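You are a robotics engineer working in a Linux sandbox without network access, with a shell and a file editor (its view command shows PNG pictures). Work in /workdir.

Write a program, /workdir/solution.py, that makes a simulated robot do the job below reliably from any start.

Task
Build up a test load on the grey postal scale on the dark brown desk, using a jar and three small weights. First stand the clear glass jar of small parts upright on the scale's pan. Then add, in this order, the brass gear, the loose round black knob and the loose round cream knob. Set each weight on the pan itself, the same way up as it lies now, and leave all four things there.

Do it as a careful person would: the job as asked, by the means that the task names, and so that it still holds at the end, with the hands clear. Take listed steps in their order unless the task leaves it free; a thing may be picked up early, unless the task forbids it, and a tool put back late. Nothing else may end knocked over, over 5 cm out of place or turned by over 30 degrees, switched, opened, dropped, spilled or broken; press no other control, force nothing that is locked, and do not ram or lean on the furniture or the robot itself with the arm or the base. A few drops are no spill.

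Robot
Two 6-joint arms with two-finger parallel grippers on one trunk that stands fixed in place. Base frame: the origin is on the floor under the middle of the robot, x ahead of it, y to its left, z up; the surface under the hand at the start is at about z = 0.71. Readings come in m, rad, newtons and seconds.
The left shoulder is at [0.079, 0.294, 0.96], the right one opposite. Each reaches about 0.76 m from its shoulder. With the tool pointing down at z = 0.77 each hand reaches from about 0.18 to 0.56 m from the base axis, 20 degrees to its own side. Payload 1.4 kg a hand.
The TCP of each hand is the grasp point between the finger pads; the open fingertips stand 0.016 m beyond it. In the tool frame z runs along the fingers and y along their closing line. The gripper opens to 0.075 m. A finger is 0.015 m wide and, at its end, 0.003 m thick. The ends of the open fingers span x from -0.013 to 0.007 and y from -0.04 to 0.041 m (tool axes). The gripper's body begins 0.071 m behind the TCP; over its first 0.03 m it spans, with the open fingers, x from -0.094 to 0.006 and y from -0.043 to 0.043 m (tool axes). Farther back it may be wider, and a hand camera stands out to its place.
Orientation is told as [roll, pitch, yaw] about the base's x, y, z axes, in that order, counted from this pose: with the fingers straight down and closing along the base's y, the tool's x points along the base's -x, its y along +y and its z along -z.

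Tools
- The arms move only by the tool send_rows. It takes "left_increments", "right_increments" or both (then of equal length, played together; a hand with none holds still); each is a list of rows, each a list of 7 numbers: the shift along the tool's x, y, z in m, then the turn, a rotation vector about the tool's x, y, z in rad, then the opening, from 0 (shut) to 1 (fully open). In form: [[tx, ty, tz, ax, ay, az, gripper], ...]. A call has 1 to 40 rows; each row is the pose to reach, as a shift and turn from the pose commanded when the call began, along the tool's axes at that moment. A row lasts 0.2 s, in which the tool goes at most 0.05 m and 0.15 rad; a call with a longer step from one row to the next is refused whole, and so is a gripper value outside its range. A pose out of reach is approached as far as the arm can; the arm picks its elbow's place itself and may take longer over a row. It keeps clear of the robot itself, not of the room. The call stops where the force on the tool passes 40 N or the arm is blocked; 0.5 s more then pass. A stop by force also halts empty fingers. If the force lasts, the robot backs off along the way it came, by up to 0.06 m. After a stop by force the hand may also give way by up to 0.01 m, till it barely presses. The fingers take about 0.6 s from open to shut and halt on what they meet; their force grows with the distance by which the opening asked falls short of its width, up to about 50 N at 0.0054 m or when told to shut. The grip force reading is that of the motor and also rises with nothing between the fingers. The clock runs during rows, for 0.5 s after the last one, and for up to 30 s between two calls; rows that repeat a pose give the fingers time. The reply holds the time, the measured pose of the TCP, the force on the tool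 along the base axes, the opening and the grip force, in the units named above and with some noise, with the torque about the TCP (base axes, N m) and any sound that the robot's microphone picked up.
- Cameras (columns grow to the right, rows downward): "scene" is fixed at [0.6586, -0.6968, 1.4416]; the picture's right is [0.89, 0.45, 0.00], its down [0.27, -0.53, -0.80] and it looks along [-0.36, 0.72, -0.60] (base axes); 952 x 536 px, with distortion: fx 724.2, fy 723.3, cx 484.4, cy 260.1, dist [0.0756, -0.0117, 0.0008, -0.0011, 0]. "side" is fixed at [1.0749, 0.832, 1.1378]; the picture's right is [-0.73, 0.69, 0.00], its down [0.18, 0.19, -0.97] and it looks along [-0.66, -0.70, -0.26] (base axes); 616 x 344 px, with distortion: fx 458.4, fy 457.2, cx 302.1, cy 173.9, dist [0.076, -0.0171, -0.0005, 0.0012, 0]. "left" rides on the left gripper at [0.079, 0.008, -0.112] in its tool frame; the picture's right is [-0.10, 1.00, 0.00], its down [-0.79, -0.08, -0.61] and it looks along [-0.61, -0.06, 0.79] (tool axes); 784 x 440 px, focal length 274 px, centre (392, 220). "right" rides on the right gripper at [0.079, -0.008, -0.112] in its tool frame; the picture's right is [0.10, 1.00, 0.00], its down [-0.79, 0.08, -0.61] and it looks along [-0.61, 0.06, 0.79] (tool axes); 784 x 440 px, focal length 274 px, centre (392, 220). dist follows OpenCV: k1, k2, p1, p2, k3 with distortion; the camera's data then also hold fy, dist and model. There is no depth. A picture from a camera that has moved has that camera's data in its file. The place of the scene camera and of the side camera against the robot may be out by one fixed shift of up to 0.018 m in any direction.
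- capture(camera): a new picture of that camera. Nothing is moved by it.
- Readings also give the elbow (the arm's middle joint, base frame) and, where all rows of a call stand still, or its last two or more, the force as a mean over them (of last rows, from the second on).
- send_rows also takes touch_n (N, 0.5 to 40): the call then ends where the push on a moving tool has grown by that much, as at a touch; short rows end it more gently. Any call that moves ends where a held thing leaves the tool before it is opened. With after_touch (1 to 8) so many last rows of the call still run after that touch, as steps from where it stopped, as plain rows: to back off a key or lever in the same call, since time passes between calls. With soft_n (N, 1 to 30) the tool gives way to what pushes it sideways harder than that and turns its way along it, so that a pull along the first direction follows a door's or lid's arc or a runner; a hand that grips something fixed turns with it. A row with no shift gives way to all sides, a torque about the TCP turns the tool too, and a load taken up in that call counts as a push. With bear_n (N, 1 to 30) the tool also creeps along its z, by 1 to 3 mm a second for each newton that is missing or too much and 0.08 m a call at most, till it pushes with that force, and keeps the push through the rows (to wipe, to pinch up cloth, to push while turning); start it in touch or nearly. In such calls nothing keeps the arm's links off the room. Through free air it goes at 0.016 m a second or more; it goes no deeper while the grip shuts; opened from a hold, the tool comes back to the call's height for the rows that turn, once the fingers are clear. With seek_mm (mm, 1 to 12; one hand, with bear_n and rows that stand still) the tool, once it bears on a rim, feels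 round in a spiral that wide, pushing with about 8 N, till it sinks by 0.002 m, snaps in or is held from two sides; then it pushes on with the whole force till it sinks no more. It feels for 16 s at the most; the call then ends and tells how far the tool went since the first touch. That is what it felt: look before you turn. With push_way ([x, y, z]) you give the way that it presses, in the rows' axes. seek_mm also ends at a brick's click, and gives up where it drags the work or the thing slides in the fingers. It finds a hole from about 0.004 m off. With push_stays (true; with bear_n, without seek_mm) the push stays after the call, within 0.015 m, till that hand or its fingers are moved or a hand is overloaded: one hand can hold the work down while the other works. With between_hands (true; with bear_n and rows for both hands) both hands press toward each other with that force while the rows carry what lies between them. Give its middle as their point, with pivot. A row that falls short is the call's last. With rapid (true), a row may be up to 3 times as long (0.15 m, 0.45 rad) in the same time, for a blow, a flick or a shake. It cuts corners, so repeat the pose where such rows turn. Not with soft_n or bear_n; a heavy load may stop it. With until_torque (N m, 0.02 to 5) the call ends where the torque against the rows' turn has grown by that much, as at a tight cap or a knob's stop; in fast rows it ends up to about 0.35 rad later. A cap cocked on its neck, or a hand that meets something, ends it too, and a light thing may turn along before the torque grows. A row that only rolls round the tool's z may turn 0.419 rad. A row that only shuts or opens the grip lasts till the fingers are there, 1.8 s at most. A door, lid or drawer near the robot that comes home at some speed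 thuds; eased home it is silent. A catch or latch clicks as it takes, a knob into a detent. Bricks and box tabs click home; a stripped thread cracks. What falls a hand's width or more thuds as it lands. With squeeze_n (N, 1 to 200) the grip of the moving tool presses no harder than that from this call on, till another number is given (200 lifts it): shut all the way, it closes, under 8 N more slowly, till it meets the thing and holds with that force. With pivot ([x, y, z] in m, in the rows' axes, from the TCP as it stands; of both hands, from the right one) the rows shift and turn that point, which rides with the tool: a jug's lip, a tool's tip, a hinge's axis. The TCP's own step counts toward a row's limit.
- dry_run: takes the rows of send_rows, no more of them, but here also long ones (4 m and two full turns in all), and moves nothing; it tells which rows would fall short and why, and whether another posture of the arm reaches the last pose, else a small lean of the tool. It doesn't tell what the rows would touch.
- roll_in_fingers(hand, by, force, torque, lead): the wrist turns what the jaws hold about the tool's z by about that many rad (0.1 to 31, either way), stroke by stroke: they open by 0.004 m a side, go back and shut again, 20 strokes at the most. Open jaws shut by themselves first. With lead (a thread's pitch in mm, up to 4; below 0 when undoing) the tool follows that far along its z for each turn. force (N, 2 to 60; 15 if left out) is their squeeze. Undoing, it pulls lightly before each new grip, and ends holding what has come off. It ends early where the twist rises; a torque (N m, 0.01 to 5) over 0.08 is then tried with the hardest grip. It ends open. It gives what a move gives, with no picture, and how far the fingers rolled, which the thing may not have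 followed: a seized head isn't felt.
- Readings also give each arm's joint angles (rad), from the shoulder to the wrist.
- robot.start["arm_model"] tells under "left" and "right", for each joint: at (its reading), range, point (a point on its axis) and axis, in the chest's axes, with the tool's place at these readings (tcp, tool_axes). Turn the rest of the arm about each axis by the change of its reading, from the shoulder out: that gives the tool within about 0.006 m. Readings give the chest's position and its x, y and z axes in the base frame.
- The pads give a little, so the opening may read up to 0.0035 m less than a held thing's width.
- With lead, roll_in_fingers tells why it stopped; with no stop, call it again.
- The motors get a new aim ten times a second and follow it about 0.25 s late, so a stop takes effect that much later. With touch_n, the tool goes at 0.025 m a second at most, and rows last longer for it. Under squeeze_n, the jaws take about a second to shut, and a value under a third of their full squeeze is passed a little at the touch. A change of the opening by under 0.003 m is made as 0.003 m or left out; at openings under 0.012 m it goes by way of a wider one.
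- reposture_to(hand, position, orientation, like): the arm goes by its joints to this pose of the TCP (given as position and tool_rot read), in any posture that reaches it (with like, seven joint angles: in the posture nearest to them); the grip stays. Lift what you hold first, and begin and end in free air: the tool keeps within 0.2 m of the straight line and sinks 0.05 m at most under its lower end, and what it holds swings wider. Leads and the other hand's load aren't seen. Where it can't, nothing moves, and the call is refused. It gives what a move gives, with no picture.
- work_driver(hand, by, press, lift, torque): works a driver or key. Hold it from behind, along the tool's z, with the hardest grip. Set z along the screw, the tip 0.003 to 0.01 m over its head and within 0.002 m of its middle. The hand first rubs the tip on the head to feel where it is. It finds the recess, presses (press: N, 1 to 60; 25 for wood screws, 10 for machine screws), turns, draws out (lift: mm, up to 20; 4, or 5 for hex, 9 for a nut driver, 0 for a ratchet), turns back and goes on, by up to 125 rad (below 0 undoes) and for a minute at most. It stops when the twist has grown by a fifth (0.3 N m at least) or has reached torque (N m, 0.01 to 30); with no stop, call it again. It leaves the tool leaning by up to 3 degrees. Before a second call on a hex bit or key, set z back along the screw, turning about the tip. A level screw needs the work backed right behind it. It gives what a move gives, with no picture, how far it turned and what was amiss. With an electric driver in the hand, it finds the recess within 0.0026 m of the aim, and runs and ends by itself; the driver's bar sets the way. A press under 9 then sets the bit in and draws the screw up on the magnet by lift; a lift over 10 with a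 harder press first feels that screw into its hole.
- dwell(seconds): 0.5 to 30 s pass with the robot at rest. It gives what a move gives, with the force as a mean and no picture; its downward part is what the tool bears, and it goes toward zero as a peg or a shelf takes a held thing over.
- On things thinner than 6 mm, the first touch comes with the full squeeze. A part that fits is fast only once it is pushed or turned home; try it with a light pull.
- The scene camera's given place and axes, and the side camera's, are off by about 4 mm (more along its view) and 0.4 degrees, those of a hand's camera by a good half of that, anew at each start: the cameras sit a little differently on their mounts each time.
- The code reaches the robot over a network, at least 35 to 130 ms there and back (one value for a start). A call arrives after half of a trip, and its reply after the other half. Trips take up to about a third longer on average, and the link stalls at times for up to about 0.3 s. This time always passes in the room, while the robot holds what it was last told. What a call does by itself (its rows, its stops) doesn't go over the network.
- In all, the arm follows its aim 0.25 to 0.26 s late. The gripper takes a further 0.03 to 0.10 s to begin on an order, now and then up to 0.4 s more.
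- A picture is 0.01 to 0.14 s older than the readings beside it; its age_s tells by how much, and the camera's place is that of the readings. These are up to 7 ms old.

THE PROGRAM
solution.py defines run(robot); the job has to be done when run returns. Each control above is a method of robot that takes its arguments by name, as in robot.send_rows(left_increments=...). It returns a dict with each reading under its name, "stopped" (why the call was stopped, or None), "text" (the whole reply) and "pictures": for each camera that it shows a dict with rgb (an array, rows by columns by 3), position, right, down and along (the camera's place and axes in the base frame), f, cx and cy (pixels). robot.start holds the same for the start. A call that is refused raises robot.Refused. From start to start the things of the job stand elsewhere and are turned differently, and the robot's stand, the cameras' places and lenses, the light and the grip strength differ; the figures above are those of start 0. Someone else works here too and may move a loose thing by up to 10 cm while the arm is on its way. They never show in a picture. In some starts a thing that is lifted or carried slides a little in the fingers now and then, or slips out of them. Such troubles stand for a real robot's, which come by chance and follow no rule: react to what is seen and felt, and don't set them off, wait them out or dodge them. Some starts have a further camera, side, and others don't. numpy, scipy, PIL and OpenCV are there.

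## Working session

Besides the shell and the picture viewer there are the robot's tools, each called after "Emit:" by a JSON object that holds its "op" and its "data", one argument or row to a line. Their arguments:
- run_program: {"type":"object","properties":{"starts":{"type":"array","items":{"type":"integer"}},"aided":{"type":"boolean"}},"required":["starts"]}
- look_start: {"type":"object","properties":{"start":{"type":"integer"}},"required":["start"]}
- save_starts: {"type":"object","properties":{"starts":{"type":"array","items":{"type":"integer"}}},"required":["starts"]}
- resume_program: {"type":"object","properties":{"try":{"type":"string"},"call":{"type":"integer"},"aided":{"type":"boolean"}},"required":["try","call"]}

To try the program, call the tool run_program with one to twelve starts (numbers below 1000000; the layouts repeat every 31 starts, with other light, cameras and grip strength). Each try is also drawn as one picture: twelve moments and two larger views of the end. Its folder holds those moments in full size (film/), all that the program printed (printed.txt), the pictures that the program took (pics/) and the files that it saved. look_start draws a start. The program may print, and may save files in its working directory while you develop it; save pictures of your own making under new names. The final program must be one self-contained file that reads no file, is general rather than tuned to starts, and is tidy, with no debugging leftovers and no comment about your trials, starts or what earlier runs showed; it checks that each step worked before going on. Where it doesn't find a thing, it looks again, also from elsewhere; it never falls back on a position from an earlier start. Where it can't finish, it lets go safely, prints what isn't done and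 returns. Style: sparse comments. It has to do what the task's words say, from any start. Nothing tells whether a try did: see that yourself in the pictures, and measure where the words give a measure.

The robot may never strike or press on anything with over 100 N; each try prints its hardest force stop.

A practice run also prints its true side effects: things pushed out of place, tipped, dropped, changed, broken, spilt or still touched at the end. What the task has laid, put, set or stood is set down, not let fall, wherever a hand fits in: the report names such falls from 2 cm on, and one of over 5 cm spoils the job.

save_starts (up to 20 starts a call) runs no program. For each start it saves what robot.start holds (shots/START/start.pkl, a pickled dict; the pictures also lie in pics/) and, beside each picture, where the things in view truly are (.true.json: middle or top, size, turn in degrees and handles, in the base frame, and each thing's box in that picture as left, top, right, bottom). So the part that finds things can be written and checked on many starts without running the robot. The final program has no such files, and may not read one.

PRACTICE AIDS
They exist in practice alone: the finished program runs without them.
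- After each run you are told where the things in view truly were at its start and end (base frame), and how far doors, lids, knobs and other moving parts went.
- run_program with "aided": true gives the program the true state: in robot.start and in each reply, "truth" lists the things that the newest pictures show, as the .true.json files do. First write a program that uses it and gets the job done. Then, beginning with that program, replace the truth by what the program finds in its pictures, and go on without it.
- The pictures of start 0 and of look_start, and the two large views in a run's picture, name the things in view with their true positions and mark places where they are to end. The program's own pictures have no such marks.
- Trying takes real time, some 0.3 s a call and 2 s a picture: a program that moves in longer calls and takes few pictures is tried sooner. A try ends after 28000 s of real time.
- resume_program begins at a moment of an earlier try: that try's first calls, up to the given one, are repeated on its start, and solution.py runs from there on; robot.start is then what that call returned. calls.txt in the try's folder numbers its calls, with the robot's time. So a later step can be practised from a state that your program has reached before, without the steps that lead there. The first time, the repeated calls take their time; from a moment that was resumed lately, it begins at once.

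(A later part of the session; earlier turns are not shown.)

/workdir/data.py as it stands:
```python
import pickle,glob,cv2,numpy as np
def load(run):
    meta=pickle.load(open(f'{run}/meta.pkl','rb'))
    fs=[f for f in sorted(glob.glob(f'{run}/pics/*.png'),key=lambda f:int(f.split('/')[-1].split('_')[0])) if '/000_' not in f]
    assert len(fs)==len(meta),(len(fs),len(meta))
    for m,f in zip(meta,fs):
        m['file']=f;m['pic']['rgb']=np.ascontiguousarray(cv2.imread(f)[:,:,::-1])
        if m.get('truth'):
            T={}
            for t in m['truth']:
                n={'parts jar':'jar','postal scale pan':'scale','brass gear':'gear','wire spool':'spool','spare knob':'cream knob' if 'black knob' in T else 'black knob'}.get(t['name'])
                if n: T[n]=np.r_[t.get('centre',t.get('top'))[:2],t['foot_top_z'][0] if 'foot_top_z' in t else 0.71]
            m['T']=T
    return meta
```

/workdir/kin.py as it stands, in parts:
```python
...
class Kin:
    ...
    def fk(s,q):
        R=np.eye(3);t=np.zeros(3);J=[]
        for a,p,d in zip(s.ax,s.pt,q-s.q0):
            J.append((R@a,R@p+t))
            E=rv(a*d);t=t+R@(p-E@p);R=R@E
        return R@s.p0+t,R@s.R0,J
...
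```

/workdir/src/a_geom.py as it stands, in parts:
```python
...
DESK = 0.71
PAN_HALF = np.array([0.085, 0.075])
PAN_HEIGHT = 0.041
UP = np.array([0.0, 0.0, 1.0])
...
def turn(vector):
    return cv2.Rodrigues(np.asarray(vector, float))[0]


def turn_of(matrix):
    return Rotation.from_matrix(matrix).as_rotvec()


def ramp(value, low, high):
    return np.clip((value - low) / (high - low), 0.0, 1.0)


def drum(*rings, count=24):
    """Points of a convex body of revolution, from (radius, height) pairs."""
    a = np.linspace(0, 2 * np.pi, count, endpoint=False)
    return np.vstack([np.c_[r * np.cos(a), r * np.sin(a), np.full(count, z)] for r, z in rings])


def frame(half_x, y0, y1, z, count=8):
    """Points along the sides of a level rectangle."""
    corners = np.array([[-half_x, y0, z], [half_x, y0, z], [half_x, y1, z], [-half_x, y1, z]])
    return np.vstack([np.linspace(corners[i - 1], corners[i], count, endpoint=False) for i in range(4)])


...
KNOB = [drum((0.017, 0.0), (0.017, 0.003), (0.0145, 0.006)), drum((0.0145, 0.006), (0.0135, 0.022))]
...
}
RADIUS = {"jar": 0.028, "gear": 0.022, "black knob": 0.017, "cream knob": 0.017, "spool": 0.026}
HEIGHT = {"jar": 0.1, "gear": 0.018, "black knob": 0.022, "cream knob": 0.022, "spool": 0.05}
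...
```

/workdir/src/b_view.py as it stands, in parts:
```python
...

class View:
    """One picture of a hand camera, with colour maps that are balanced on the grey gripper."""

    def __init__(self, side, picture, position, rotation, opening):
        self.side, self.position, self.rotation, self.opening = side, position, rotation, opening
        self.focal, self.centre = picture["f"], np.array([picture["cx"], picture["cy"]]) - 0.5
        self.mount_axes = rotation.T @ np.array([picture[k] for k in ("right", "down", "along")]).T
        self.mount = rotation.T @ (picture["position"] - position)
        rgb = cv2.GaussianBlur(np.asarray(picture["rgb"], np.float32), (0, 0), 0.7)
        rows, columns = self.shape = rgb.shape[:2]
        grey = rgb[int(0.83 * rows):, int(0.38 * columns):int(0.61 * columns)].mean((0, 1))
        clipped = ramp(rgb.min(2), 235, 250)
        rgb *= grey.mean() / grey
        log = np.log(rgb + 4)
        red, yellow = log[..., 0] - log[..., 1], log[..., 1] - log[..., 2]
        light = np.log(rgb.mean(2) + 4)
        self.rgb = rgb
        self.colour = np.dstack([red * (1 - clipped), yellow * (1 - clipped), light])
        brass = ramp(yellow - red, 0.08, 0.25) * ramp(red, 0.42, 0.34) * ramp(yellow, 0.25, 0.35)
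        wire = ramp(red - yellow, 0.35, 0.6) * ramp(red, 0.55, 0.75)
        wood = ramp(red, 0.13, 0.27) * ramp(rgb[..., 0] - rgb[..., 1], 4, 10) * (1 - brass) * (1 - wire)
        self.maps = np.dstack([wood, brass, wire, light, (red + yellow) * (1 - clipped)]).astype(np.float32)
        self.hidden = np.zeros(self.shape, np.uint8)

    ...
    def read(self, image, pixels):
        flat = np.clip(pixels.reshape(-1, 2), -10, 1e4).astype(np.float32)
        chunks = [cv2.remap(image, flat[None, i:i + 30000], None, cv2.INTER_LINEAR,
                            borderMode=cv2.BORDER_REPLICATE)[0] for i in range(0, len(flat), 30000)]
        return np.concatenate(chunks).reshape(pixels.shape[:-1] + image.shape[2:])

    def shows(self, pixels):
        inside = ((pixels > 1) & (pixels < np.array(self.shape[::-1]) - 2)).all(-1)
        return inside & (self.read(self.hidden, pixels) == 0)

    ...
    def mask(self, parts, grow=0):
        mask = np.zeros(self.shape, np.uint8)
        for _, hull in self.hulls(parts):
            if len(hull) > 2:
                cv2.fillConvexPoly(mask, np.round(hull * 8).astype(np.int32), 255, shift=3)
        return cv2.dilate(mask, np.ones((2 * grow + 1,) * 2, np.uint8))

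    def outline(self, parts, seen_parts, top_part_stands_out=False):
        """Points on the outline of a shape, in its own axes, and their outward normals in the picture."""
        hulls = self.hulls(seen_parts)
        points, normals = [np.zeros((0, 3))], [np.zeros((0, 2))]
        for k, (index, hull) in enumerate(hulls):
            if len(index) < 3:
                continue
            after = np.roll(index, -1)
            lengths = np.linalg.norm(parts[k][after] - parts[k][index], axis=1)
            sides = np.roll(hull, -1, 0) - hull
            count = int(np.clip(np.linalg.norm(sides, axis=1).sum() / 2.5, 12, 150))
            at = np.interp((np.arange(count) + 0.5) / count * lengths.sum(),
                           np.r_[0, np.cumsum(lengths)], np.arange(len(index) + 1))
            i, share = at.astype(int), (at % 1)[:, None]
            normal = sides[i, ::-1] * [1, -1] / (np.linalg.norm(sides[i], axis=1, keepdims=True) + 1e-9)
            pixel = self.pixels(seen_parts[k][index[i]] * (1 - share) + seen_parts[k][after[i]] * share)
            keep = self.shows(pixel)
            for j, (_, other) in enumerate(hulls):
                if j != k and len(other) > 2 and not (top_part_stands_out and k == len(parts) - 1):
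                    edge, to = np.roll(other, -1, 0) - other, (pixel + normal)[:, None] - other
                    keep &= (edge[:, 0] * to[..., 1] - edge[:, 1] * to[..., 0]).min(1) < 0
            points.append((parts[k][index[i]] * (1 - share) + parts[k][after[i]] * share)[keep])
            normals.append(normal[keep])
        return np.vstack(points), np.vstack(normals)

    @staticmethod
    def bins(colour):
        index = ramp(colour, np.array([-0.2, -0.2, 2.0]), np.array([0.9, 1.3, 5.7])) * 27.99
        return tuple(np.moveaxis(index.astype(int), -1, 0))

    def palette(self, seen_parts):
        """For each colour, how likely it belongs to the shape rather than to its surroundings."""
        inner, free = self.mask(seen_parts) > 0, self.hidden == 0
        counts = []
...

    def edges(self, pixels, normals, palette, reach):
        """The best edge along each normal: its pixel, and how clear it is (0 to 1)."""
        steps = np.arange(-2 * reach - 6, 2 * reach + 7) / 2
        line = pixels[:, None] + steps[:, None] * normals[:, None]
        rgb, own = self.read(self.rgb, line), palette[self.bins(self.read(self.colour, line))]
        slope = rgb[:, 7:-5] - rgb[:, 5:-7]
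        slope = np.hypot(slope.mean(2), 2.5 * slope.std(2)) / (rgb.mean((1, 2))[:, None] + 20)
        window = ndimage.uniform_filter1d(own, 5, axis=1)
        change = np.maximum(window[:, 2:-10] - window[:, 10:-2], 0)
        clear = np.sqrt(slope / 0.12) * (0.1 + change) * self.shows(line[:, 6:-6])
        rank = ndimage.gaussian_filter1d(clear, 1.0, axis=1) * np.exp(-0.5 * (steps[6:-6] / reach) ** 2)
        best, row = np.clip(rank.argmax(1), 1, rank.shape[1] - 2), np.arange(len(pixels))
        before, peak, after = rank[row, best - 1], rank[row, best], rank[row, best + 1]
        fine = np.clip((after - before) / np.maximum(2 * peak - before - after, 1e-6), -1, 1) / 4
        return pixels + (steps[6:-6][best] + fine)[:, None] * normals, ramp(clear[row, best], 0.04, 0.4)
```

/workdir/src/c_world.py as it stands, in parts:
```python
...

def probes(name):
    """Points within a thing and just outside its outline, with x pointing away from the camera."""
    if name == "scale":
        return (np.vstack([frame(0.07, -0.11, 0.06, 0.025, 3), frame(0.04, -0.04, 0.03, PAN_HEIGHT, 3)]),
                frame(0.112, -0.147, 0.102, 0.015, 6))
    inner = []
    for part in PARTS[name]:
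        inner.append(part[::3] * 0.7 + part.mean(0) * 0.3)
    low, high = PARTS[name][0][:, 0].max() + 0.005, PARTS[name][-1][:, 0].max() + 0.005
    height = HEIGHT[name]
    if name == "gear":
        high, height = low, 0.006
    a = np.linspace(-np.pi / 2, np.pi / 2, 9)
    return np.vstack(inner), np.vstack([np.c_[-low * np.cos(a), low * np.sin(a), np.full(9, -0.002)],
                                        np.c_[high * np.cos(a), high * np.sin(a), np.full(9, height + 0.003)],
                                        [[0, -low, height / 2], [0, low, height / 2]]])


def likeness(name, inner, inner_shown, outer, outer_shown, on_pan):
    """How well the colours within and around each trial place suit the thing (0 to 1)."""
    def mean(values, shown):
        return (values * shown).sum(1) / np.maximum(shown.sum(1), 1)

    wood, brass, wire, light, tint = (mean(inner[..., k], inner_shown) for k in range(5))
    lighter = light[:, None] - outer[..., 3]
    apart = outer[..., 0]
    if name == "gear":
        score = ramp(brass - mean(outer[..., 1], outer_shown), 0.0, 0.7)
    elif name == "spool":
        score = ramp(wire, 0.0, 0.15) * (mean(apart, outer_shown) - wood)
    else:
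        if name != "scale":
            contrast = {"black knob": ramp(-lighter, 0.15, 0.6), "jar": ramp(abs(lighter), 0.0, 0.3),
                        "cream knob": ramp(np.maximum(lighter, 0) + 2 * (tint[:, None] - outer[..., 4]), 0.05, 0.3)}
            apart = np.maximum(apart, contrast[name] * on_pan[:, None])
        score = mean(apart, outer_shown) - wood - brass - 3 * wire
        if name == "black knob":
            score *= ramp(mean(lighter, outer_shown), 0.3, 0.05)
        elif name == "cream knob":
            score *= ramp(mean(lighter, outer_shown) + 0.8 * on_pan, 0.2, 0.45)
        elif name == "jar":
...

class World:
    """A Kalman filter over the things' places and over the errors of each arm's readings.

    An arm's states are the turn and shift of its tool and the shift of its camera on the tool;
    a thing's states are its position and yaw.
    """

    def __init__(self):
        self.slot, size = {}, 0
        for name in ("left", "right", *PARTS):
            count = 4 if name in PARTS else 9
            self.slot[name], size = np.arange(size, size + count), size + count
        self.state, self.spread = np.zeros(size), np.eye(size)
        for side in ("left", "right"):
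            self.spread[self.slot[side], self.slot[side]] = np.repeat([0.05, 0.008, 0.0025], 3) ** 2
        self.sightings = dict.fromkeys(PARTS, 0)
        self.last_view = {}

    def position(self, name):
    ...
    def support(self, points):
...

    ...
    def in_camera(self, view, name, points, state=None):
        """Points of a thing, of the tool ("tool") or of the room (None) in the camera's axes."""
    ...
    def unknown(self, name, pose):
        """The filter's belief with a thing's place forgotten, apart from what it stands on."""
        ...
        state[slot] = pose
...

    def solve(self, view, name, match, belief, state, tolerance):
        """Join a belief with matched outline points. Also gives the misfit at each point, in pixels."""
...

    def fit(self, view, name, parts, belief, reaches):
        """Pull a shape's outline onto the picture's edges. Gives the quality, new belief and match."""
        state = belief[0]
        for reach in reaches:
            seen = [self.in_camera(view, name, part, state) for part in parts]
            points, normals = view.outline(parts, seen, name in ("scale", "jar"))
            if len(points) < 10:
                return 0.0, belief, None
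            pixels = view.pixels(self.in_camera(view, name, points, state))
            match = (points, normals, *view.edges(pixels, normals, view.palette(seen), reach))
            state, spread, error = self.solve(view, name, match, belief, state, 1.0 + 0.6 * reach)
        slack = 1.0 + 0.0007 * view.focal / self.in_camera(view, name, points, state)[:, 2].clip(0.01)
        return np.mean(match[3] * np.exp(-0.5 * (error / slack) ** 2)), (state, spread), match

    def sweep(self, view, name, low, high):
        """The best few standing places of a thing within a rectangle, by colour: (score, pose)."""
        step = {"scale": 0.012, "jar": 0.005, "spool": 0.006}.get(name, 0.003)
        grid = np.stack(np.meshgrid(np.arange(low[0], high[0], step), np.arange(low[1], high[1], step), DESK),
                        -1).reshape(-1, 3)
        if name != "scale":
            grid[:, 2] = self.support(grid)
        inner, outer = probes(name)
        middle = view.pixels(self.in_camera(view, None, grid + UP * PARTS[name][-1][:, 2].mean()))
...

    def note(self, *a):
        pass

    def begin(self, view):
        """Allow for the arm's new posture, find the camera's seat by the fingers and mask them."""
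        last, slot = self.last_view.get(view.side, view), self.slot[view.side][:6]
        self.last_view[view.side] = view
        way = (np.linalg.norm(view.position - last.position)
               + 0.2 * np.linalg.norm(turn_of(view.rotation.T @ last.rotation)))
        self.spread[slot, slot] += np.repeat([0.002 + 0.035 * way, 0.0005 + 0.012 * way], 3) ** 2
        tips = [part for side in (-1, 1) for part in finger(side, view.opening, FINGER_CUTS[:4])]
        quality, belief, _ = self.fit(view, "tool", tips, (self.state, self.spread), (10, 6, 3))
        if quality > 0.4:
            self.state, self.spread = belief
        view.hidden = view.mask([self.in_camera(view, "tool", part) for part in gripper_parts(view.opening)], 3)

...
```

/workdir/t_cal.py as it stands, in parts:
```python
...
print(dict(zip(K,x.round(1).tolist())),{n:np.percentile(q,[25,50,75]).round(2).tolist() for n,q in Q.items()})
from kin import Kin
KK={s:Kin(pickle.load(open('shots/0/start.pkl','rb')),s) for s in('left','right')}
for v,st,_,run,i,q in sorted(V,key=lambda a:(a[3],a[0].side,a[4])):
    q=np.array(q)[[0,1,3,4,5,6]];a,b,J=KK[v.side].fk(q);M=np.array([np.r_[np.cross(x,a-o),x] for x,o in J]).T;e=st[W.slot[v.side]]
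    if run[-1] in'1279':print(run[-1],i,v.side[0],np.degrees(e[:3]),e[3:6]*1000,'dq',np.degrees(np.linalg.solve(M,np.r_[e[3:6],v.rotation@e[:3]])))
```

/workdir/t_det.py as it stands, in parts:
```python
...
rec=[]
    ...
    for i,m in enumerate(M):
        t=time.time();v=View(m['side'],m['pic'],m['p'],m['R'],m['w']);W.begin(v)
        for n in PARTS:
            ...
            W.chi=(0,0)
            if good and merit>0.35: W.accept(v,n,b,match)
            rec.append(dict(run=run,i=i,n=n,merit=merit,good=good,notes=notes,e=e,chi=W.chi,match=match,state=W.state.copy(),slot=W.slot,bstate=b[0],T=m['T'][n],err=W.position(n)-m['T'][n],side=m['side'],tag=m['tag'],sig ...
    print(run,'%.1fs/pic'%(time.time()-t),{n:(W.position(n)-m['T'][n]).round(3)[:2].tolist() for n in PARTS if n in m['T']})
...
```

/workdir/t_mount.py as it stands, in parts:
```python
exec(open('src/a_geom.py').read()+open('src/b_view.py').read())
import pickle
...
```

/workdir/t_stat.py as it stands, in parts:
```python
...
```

```bash
cd /workdir; python3 - <<'E'
import re
s=open('src/a_geom.py').read()
a=s.index('KNOB = ');b=s.index('RADIUS = ')
s=s[:a]+'''KNOB = [drum((0.017, 0.0), (0.017, 0.0045), (0.0143, 0.006)), drum((0.0143, 0.006), (0.014, 0.022))]
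PARTS = {
    "scale": [np.vstack([frame(0.082, -0.1223, 0.0695, 0.0045), frame(0.084, -0.1243, 0.0715, 0.0075),
                         frame(0.084, -0.1243, 0.0715, 0.031), frame(0.08, -0.1203, 0.0675, 0.035)]),
              np.vstack([frame(0.089, -0.0795, 0.0795, z) for z in (0.0375, 0.0405)])],
    "jar": [drum((0.0256, 0.001), (0.0256, 0.044)), drum((0.0234, 0.081), (0.0234, 0.1))],
    "gear": [drum((0.0217, 0.0), (0.0217, 0.0057)), drum((0.005, 0.0057), (0.005, 0.018))],
    "black knob": KNOB,
    "cream knob": KNOB,
    "spool": [drum((0.0263, 0.0), (0.0263, 0.002)), drum((0.0216, 0.002), (0.0216, 0.048)),
              drum((0.0263, 0.048), (0.0263, 0.05))],
}
'''+s[b:]
s=s.replace("PAN_HALF = np.array([0.085, 0.075])","PAN_HALF = np.array([0.089, 0.0795])")
open('src/a_geom.py','w').write(s)
s=open('src/c_world.py').read()
a=s.index('def probes');b=s.index('class World')
s=s[:a]+'''def probes(name):
    """Points within a thing, on its top and just outside its outline; x points away from the camera."""
    if name == "scale":
        return (frame(0.07, -0.11, 0.06, 0.025, 3), frame(0.05, -0.04, 0.04, PAN_HEIGHT, 2),
                frame(0.108, -0.147, 0.1, 0.02, 6))
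    foot, head = PARTS[name][0], PARTS[name][0 if name == "gear" else -1]
    low, high, height = foot[:, 0].max() + 0.005, head[:, 0].max() + 0.005, head[:, 2].max()
    a = np.linspace(-np.pi / 2, np.pi / 2, 9)
    return (np.vstack([part[::3] * 0.7 + part.mean(0) * 0.3 for part in PARTS[name]]),
            drum((0.6 * head[:, 0].max(), height), count=10),
            np.vstack([np.c_[-low * np.cos(a), low * np.sin(a), np.full(9, -0.002)],
                       np.c_[high * np.cos(a), high * np.sin(a), np.full(9, height + 0.003)],
                       [[0, -low, height / 2], [0, low, height / 2]]]))


def likeness(name, inner, top, outer):
    """How well the colours at each trial place suit the thing (0 to 1); each argument is (maps, shown)."""
    def mean(values, shown=outer[1]):
        return (values * shown).sum(1) / np.maximum(shown.sum(1), 1)

    wood, brass, wire, light = (mean(inner[0][..., k], inner[1]) for k in range(4))
    top_light, top_tint = (mean(top[0][..., k], top[1]) for k in (3, 4))
    wood_around, brass_around, _, light_around, tint_around, scale_around = np.moveaxis(outer[0], -1, 0)
    lighter, warmer = top_light[:, None] - light_around, top_tint[:, None] - tint_around
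    against_scale = {"scale": 0.0, "black knob": ramp(-lighter, 0.0, 0.5), "jar": ramp(-lighter, -0.3, 0.3),
                     "cream knob": ramp(np.maximum(lighter, 0) + 2 * warmer, 0.05, 0.3)}.get(name, 1.0)
    apart = mean(np.maximum(wood_around, scale_around * against_scale))
    if name == "gear":
        score = ramp(brass - mean(brass_around), 0.0, 0.7) * ramp(apart, 0.3, 0.75)
    elif name == "spool":
        score = ramp(wire, 0.0, 0.15) * (apart - wood)
    else:
        score = apart - wood - brass - 3 * wire
    if name == "black knob":
        score *= ramp(mean(lighter), 0.3, 0.05)
    elif name == "cream knob":
        score *= ramp(mean(lighter + 0.8 * scale_around), 0.15, 0.4)
    elif name == "jar":
        score *= ramp(light - top_light, -0.1, 0.15)
    shown = np.min([group[1].mean(1) for group in (inner, top, outer)], 0)
    return score * ramp(shown, 0.3, 0.7)


'''+s[b:]
a=s.index('    def sweep');b=s.index('    def note')
s=s[:a]+'''    def sweep(self, view, name, low, high, yaws):
        """The best few standing places of a thing within a rectangle, by colour: (score, pose)."""
        step = {"scale": 0.012, "jar": 0.005, "spool": 0.006}.get(name, 0.003)
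        grid = np.stack(np.meshgrid(np.arange(low[0], high[0], step), np.arange(low[1], high[1], step), DESK),
                        -1).reshape(-1, 3)
        if name != "scale":
            grid[:, 2] = self.support(grid)
        middle = view.pixels(self.in_camera(view, None, grid + UP * PARTS[name][-1][:, 2].mean()))
        bare = view.read(cv2.erode(view.maps[..., 0], np.ones((9, 9))), middle) > 0.3
        places = grid[view.shows(middle) & ~bare]
        if not len(places):
            return []
        if name == "scale":
            places, yaws = np.repeat(places, len(yaws), 0), np.tile(yaws, len(places))
        else:
            away = places - view.position - view.rotation @ view.mount
            yaws = np.arctan2(away[:, 1], away[:, 0])
        samples = []
        for points in probes(name):
            turned = (points[:, 0] + 1j * points[:, 1]) * np.exp(1j * yaws)[:, None]
            points = np.dstack([turned.real, turned.imag, np.broadcast_to(points[:, 2], turned.shape)])
            pixels = view.pixels(self.in_camera(view, None, points + places[:, None]))
            samples.append((view.read(view.maps, pixels), view.shows(pixels)))
        scores, best = likeness(name, *samples), []
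        while len(best) < 3 and scores.max() > 0.3:
            i = scores.argmax()
            near = np.linalg.norm(places - places[i], axis=1) < 6 * step
            best.append((scores[i], np.r_[places[near & (scores > scores[i] - 0.03)].mean(0), yaws[i]]))
            scores[near] = 0
        return best

    def fit_thing(self, view, name, belief):
        size = RADIUS.get(name, 0.07) * view.focal / self.in_camera(view, name, np.zeros(3), belief[0])[2]
        reaches = [int(np.clip(size * share, 2, 25)) for share in (0.35, 0.2, 0.12, 0.06)]
        return self.fit(view, name, PARTS[name], belief, reaches)

    def search(self, view, name, low, high):
        """The best fit of a thing within a rectangle: (merit, belief, match)."""
        best = (0.0, None, None)
        for score, pose in self.sweep(view, name, low, high, np.arange(36) * np.pi / 18):
            if score < best[0]:
                break
            for quarter in range(4 if name == "scale" else 1):
                trial = pose + [0, 0, 0, quarter * np.pi / 2]
                trial[:3] += (turn(UP * trial[3]) - turn(UP * pose[3])) @ [0, 0.022, 0]
                quality, belief, match = self.fit_thing(view, name, self.unknown(name, trial))
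                self.note(name, score, quality, belief)
                if quality * score > best[0]:
                    best = (quality * score, belief, match)
        return best

'''+s[b:]
s=s.replace('''    def begin(self, view):
''','''    def begin(self, view, play):
''').replace('''        last, slot = self.last_view.get(view.side, view), self.slot[view.side][:6]
        self.last_view[view.side] = view
        way = (np.linalg.norm(view.position - last.position)
               + 0.2 * np.linalg.norm(turn_of(view.rotation.T @ last.rotation)))
        self.spread[slot, slot] += np.repeat([0.002 + 0.035 * way, 0.0005 + 0.012 * way], 3) ** 2
''','''        slot = self.slot[view.side][:6]
        self.spread[np.ix_(slot, slot)] += play
''').replace("        self.last_view = {}\n","")
open('src/c_world.py','w').write(s)
s=open('src/b_view.py').read()
s=s.replace("(red + yellow) * (1 - clipped)])","(red + yellow) * (1 - clipped), 0 * wood])")
open('src/b_view.py','w').write(s)
s=open('t_det.py').read()
s=s.replace("W.begin(v)","W.begin(v,play(m))").replace("rec=[]","""rec=[]
from kin import Kin
KK={s:Kin(pickle.load(open('shots/0/start.pkl','rb')),s) for s in('left','right')};LQ={}
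def play(m):
    q=np.array(m['q'])[[0,1,3,4,5,6]];a,b,J=KK[m['side']].fk(q);M=np.array([np.r_[b.T@x,np.cross(x,a-o)] for x,o in J]).T
    d=abs(q-LQ.get(m['side'],q));LQ[m['side']]=q
    return M@np.diag((np.array([.008,.002,.002,.003,.003,.003])+np.minimum(0.05*d.max(),0.012))**2)@M.T""")
s=s.replace("            rec.append","            if n=='scale' and W.sightings[n]: v.maps[...,5]=v.mask([W.in_camera(v,n,p) for p in PARTS[n]],2)/255\n            rec.append").replace("merit>0.35","merit>0.45")
open('t_det.py','w').write(s)
E
export OMP_NUM_THREADS=1 OPENBLAS_NUM_THREADS=1; python3 t_det.py rec1.pkl runs/004_start[0-4] >/dev/null & python3 t_det.py rec2.pkl runs/004_start[5-9] > /dev/null; wait; python3 t_stat.py
python3 - <<'E'
import pickle,numpy as np
R=pickle.load(open('rec1.pkl','rb'))+pickle.load(open('rec2.pkl','rb'))
for r in R:
    if r['n']=='scale' and r['i']<4:
        g=max([q for s,q,p in r['notes'] if np.cos(p[3])>.95]+[0]);b=max([q for s,q,p in r['notes'] if np.cos(p[3])<.95]+[0])
        print('%s,%d s%.2f g%.2f b%.2f'%(r['run'][-1],r['i'],r['notes'][0][0],g,b),end=' | ' if r['i']<3 else '\n')
E
```

```text
scale good 95 [0.26 0.37 0.56 0.65 0.73] bad 92 0.76(1,3) 0.75(2,9) 0.75(2,7) 0.74(0,1) 0.73(9,14) 0.72(1,10) 
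   target 30 0.39(8,9) 0.40(3,9) 0.42(6,9) 0.43(5,9) 0.46(8,8) chi [ 0.54  2.15  6.11 10.1 ]
jar good 79 [0.3  0.43 0.74 0.8  0.89] bad 104 0.44(7,12) 0.39(2,2) 0.36(5,16) 0.36(2,3) 0.35(3,17) 0.34(4,1) 
   target 30 0.51(0,4) 0.73(1,6) 0.73(5,5) 0.73(9,4) 0.74(3,5) chi [ 0.82  1.98  8.52 21.81]
gear good 133 [0.36 0.54 0.87 0.96 0.98] bad 36 0.59(5,0) 0.56(4,14) 0.51(7,8) 0.51(5,8) 0.48(9,8) 0.44(5,7) 
   target 30 0.76(2,12) 0.89(6,12) 0.90(6,11) 0.91(2,11) 0.91(4,12) chi [ 0.72  2.26  5.82 20.69]
black knob good 89 [0.56 0.73 0.83 0.91 0.94] bad 101 0.54(0,18) 0.50(5,10) 0.49(3,6) 0.45(0,0) 0.43(8,1) 0.41(4,2) 
   target 30 0.23(0,14) 0.35(7,13) 0.67(8,15) 0.68(6,15) 0.77(4,15) chi [ 0.89  2.25  4.2  16.06]
cream knob good 87 [0.81 0.91 0.96 0.98 0.99] bad 103 0.60(6,12) 0.59(4,12) 0.56(4,10) 0.53(6,11) 0.48(6,10) 0.44(5,11) 
   target 30 0.28(2,16) 0.41(1,17) 0.90(1,18) 0.93(6,18) 0.97(0,18) chi [0.46 1.1  1.83 5.76]
spool good 78 [0.1  0.19 0.68 0.87 0.93] bad 20 0.95(4,6) 0.94(8,16) 0.92(7,6) 0.88(4,5) 0.85(5,5) 0.85(3,6) 
   target 0  chi [0.46 0.83 2.11 3.69]
0,0 s0.75 g0.80 b0.51 | 0,1 s0.99 g0.63 b0.74 | 0,2 s0.98 g0.61 b0.72 | 0,3 s0.77 g0.77 b0.66
1,0 s0.77 g0.78 b0.52 | 1,1 s0.83 g0.49 b0.56 | 1,2 s0.92 g0.82 b0.59 | 1,3 s1.00 g0.46 b0.76
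2,0 s0.82 g0.75 b0.65 | 2,1 s0.83 g0.66 b0.66 | 2,2 s0.98 g0.63 b0.68 | 2,3 s0.99 g0.77 b0.58
3,0 s0.73 g0.84 b0.60 | 3,1 s0.97 g0.79 b0.69 | 3,2 s0.95 g0.77 b0.54 | 3,3 s0.90 g0.58 b0.62
4,0 s0.76 g0.95 b0.72 | 4,1 s0.93 g0.81 b0.66 | 4,2 s0.92 g0.77 b0.73 | 4,3 s0.68 g0.85 b0.51
5,0 s0.85 g0.76 b0.56 | 5,1 s0.74 g0.63 b0.74 | 5,2 s0.83 g0.60 b0.61 | 5,3 s0.96 g0.73 b0.69
6,0 s0.76 g0.83 b0.66 | 6,1 s0.85 g0.81 b0.68 | 6,2 s0.91 g0.70 b0.67 | 6,3 s0.83 g0.85 b0.66
7,0 s0.94 g0.79 b0.65 | 7,1 s0.99 g0.81 b0.65 | 7,2 s0.94 g0.91 b0.61 | 7,3 s0.97 g0.75 b0.66
8,0 s0.62 g0.79 b0.62 | 8,1 s0.57 g0.89 b0.63 | 8,2 s0.94 g0.67 b0.69 | 8,3 s0.48 g0.44 b0.54
9,0 s0.79 g0.73 b0.57 | 9,1 s0.53 g0.57 b0.69 | 9,2 s0.88 g0.70 b0.67 | 9,3 s0.71 g0.72 b0.63
```

```bash
cd /workdir; python3 - <<'E'
s=open('src/b_view.py').read()
s=s.replace(", top_part_stands_out=False","").replace(" and not (top_part_stands_out and k == len(parts) - 1)","")
a=s.index('    @staticmethod');b=s.index('    def edges')
s=s[:a]+'''    def ownership(self, seen_parts):
        """For each pixel, how likely its colour belongs to the shape rather than to its surroundings."""
        inner, free = self.mask(seen_parts) > 0, self.hidden == 0
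        counts = []
        for region in (inner & free, (self.mask(seen_parts, 9) > 0) & ~inner & free):
            count = np.bincount(self.colour[region], minlength=COLOUR_BINS ** 3) / max(region.sum(), 1)
            counts.append(ndimage.gaussian_filter(count.reshape((COLOUR_BINS,) * 3), (0.8, 1.0, 1.0)) + 1e-6)
        return (counts[0] / (counts[0] + counts[1])).astype(np.float32).ravel()[self.colour]

'''+s[b:]
s=s.replace("normals, palette, reach","normals, ownership, reach").replace("palette[self.bins(self.read(self.colour, line))]","self.read(ownership, line)")
s=s.replace('''        self.colour = np.dstack([red * (1 - clipped), yellow * (1 - clipped), light])
''','''        levels = ramp(red, -0.2, 0.9), ramp(yellow, -0.2, 1.3), ramp(light, 2.2, 5.7)
        self.colour = np.ravel_multi_index([(level * COLOUR_BINS).astype(int) for level in levels],
                                           (COLOUR_BINS,) * 3, mode="clip")
''').replace("red, yellow = log[..., 0] - log[..., 1], log[..., 1] - log[..., 2]","red, yellow = ((log[..., k] - log[..., k + 1]) * (1 - clipped) for k in (0, 1))").replace("(red + yellow) * (1 - clipped)","red + yellow")
s=s.replace("class View:","COLOUR_BINS = 32\n\n\nclass View:")
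open('src/b_view.py','w').write(s)
s=open('src/c_world.py').read()
a=s.index('    def fit(');b=s.index('    def sweep')
s=s[:a]+'''    def match(self, view, name, parts, state, reach, against_wood=False):
        """Outline points of a shape with their normals, the edge pixels found for them and how clear those are."""
        seen = [self.in_camera(view, name, part, state) for part in parts]
        points, normals = view.outline(parts, seen)
        if len(points) < 8:
            return None
        ownership = 1 - view.maps[..., 0] if against_wood else view.ownership(seen)
        pixels = view.pixels(self.in_camera(view, name, points, state))
        return (points, normals, *view.edges(pixels, normals, ownership, reach))

    def fit(self, view, name, parts, belief, reaches):
        """Pull a shape's outline onto the picture's edges. Gives the quality, new belief and match."""
        state = belief[0]
        for step, reach in enumerate(reaches):
            matches = [self.match(view, name, parts, state, reach, name == "scale")]
            if name in ("scale", "jar") and step >= len(reaches) - 2:
                matches.append(self.match(view, name, parts[-1:], state, reach))
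            if matches[0] is None:
                return 0.0, belief, None
            match = [np.concatenate(column) for column in zip(*filter(None, matches))]
            state, spread, error = self.solve(view, name, match, belief, state, 1.0 + 0.8 * reach)
        slack = 1.0 + 0.0007 * view.focal / self.in_camera(view, name, match[0], state)[:, 2].clip(0.01)
        return np.mean(match[3] * np.exp(-0.5 * (error / slack) ** 2)), (state, spread), match

'''+s[b:]
s=s.replace("(0.35, 0.2, 0.12, 0.06)","(0.35, 0.25, 0.15, 0.1, 0.05)")
open('src/c_world.py','w').write(s)
E
cat > t_sc.py <<'E'
import pickle,numpy as np
R=pickle.load(open('rec1.pkl','rb'))+pickle.load(open('rec2.pkl','rb'))
for r in R:
    if r['n']=='scale' and r['i']<4:
        g=max([q for s,q,p in r['notes'] if np.cos(p[3])>.95]+[0]);b=max([q for s,q,p in r['notes'] if np.cos(p[3])<.95]+[0])
        print('%s,%d s%.2f g%.2f b%.2f'%(r['run'][-1],r['i'],r['notes'][0][0],g,b),end=' | ' if r['i']<3 else '\n')
E
export OMP_NUM_THREADS=1 OPENBLAS_NUM_THREADS=1; python3 t_det.py rec1.pkl runs/004_start[0-4] >/dev/null & python3 t_det.py rec2.pkl runs/004_start[5-9] > /dev/null; wait; python3 t_stat.py; python3 t_sc.py
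```

```text
scale good 149 [0.3  0.44 0.61 0.75 0.84] bad 39 0.80(9,14) 0.63(0,13) 0.58(9,7) 0.58(2,11) 0.56(1,7) 0.53(9,15) 
   target 30 0.44(3,9) 0.45(5,9) 0.47(6,8) 0.55(0,9) 0.55(7,8) chi [ 0.42  1.82  4.61 11.2 ]
jar good 81 [0.33 0.49 0.81 0.91 0.94] bad 100 0.48(3,17) 0.41(2,10) 0.40(3,18) 0.39(2,2) 0.37(4,1) 0.35(0,13) 
   target 30 0.60(0,4) 0.81(3,4) 0.81(3,5) 0.82(2,6) 0.82(5,4) chi [ 0.65  1.49  6.15 21.14]
gear good 132 [0.37 0.49 0.9  0.97 0.98] bad 37 0.58(5,0) 0.56(4,14) 0.54(5,8) 0.51(6,16) 0.48(9,8) 0.47(7,9) 
   target 30 0.83(2,12) 0.90(2,11) 0.92(9,12) 0.93(7,11) 0.94(1,12) chi [0.51 1.21 2.77 6.96]
black knob good 88 [0.56 0.73 0.85 0.9  0.94] bad 102 0.54(0,18) 0.50(3,6) 0.49(4,2) 0.47(8,1) 0.46(0,0) 0.42(3,0) 
   target 30 0.20(4,14) 0.24(0,14) 0.35(7,13) 0.66(8,15) 0.67(6,15) chi [0.51 1.01 1.74 4.87]
cream knob good 86 [0.81 0.92 0.97 0.98 0.99] bad 104 0.62(6,12) 0.61(4,10) 0.58(4,12) 0.56(6,11) 0.53(5,11) 0.49(6,10) 
   target 30 0.29(2,16) 0.33(1,18) 0.45(1,17) 0.94(6,18) 0.97(0,18) chi [0.23 0.52 1.14 2.29]
spool good 76 [0.17 0.31 0.77 0.88 0.93] bad 20 0.94(8,16) 0.92(4,6) 0.89(7,6) 0.87(4,5) 0.84(5,5) 0.77(3,6) 
   target 0  chi [0.28 0.57 0.94 2.05]
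0,0 s0.75 g0.82 b0.60 | 0,1 s0.99 g0.97 b0.72 | 0,2 s0.91 g0.96 b0.78 | 0,3 s0.78 g0.93 b0.68
1,0 s0.77 g0.97 b0.71 | 1,1 s0.83 g0.97 b0.74 | 1,2 s0.92 g0.91 b0.71 | 1,3 s1.00 g0.98 b0.66
2,0 s0.82 g0.92 b0.73 | 2,1 s0.83 g0.95 b0.84 | 2,2 s0.97 g0.96 b0.80 | 2,3 s1.00 g0.93 b0.68
3,0 s0.74 g0.93 b0.68 | 3,1 s0.97 g0.95 b0.75 | 3,2 s0.95 g0.91 b0.75 | 3,3 s0.90 g0.97 b0.67
4,0 s0.75 g0.96 b0.72 | 4,1 s0.93 g0.93 b0.71 | 4,2 s0.93 g0.88 b0.79 | 4,3 s0.69 g0.98 b0.82
5,0 s0.86 g0.96 b0.71 | 5,1 s0.74 g0.97 b0.91 | 5,2 s0.86 g0.97 b0.78 | 5,3 s0.96 g0.88 b0.80
6,0 s0.76 g0.96 b0.72 | 6,1 s0.85 g0.96 b0.75 | 6,2 s0.89 g0.89 b0.75 | 6,3 s0.82 g0.97 b0.76
7,0 s0.94 g0.97 b0.74 | 7,1 s0.99 g0.97 b0.79 | 7,2 s0.94 g0.95 b0.70 | 7,3 s0.98 g0.93 b0.76
8,0 s0.62 g0.95 b0.70 | 8,1 s0.56 g0.97 b0.84 | 8,2 s0.94 g0.90 b0.85 | 8,3 s0.47 g0.53 b0.56
9,0 s0.79 g0.72 b0.68 | 9,1 s0.53 g0.96 b0.81 | 9,2 s0.90 g0.92 b0.80 | 9,3 s0.72 g0.92 b0.70
```

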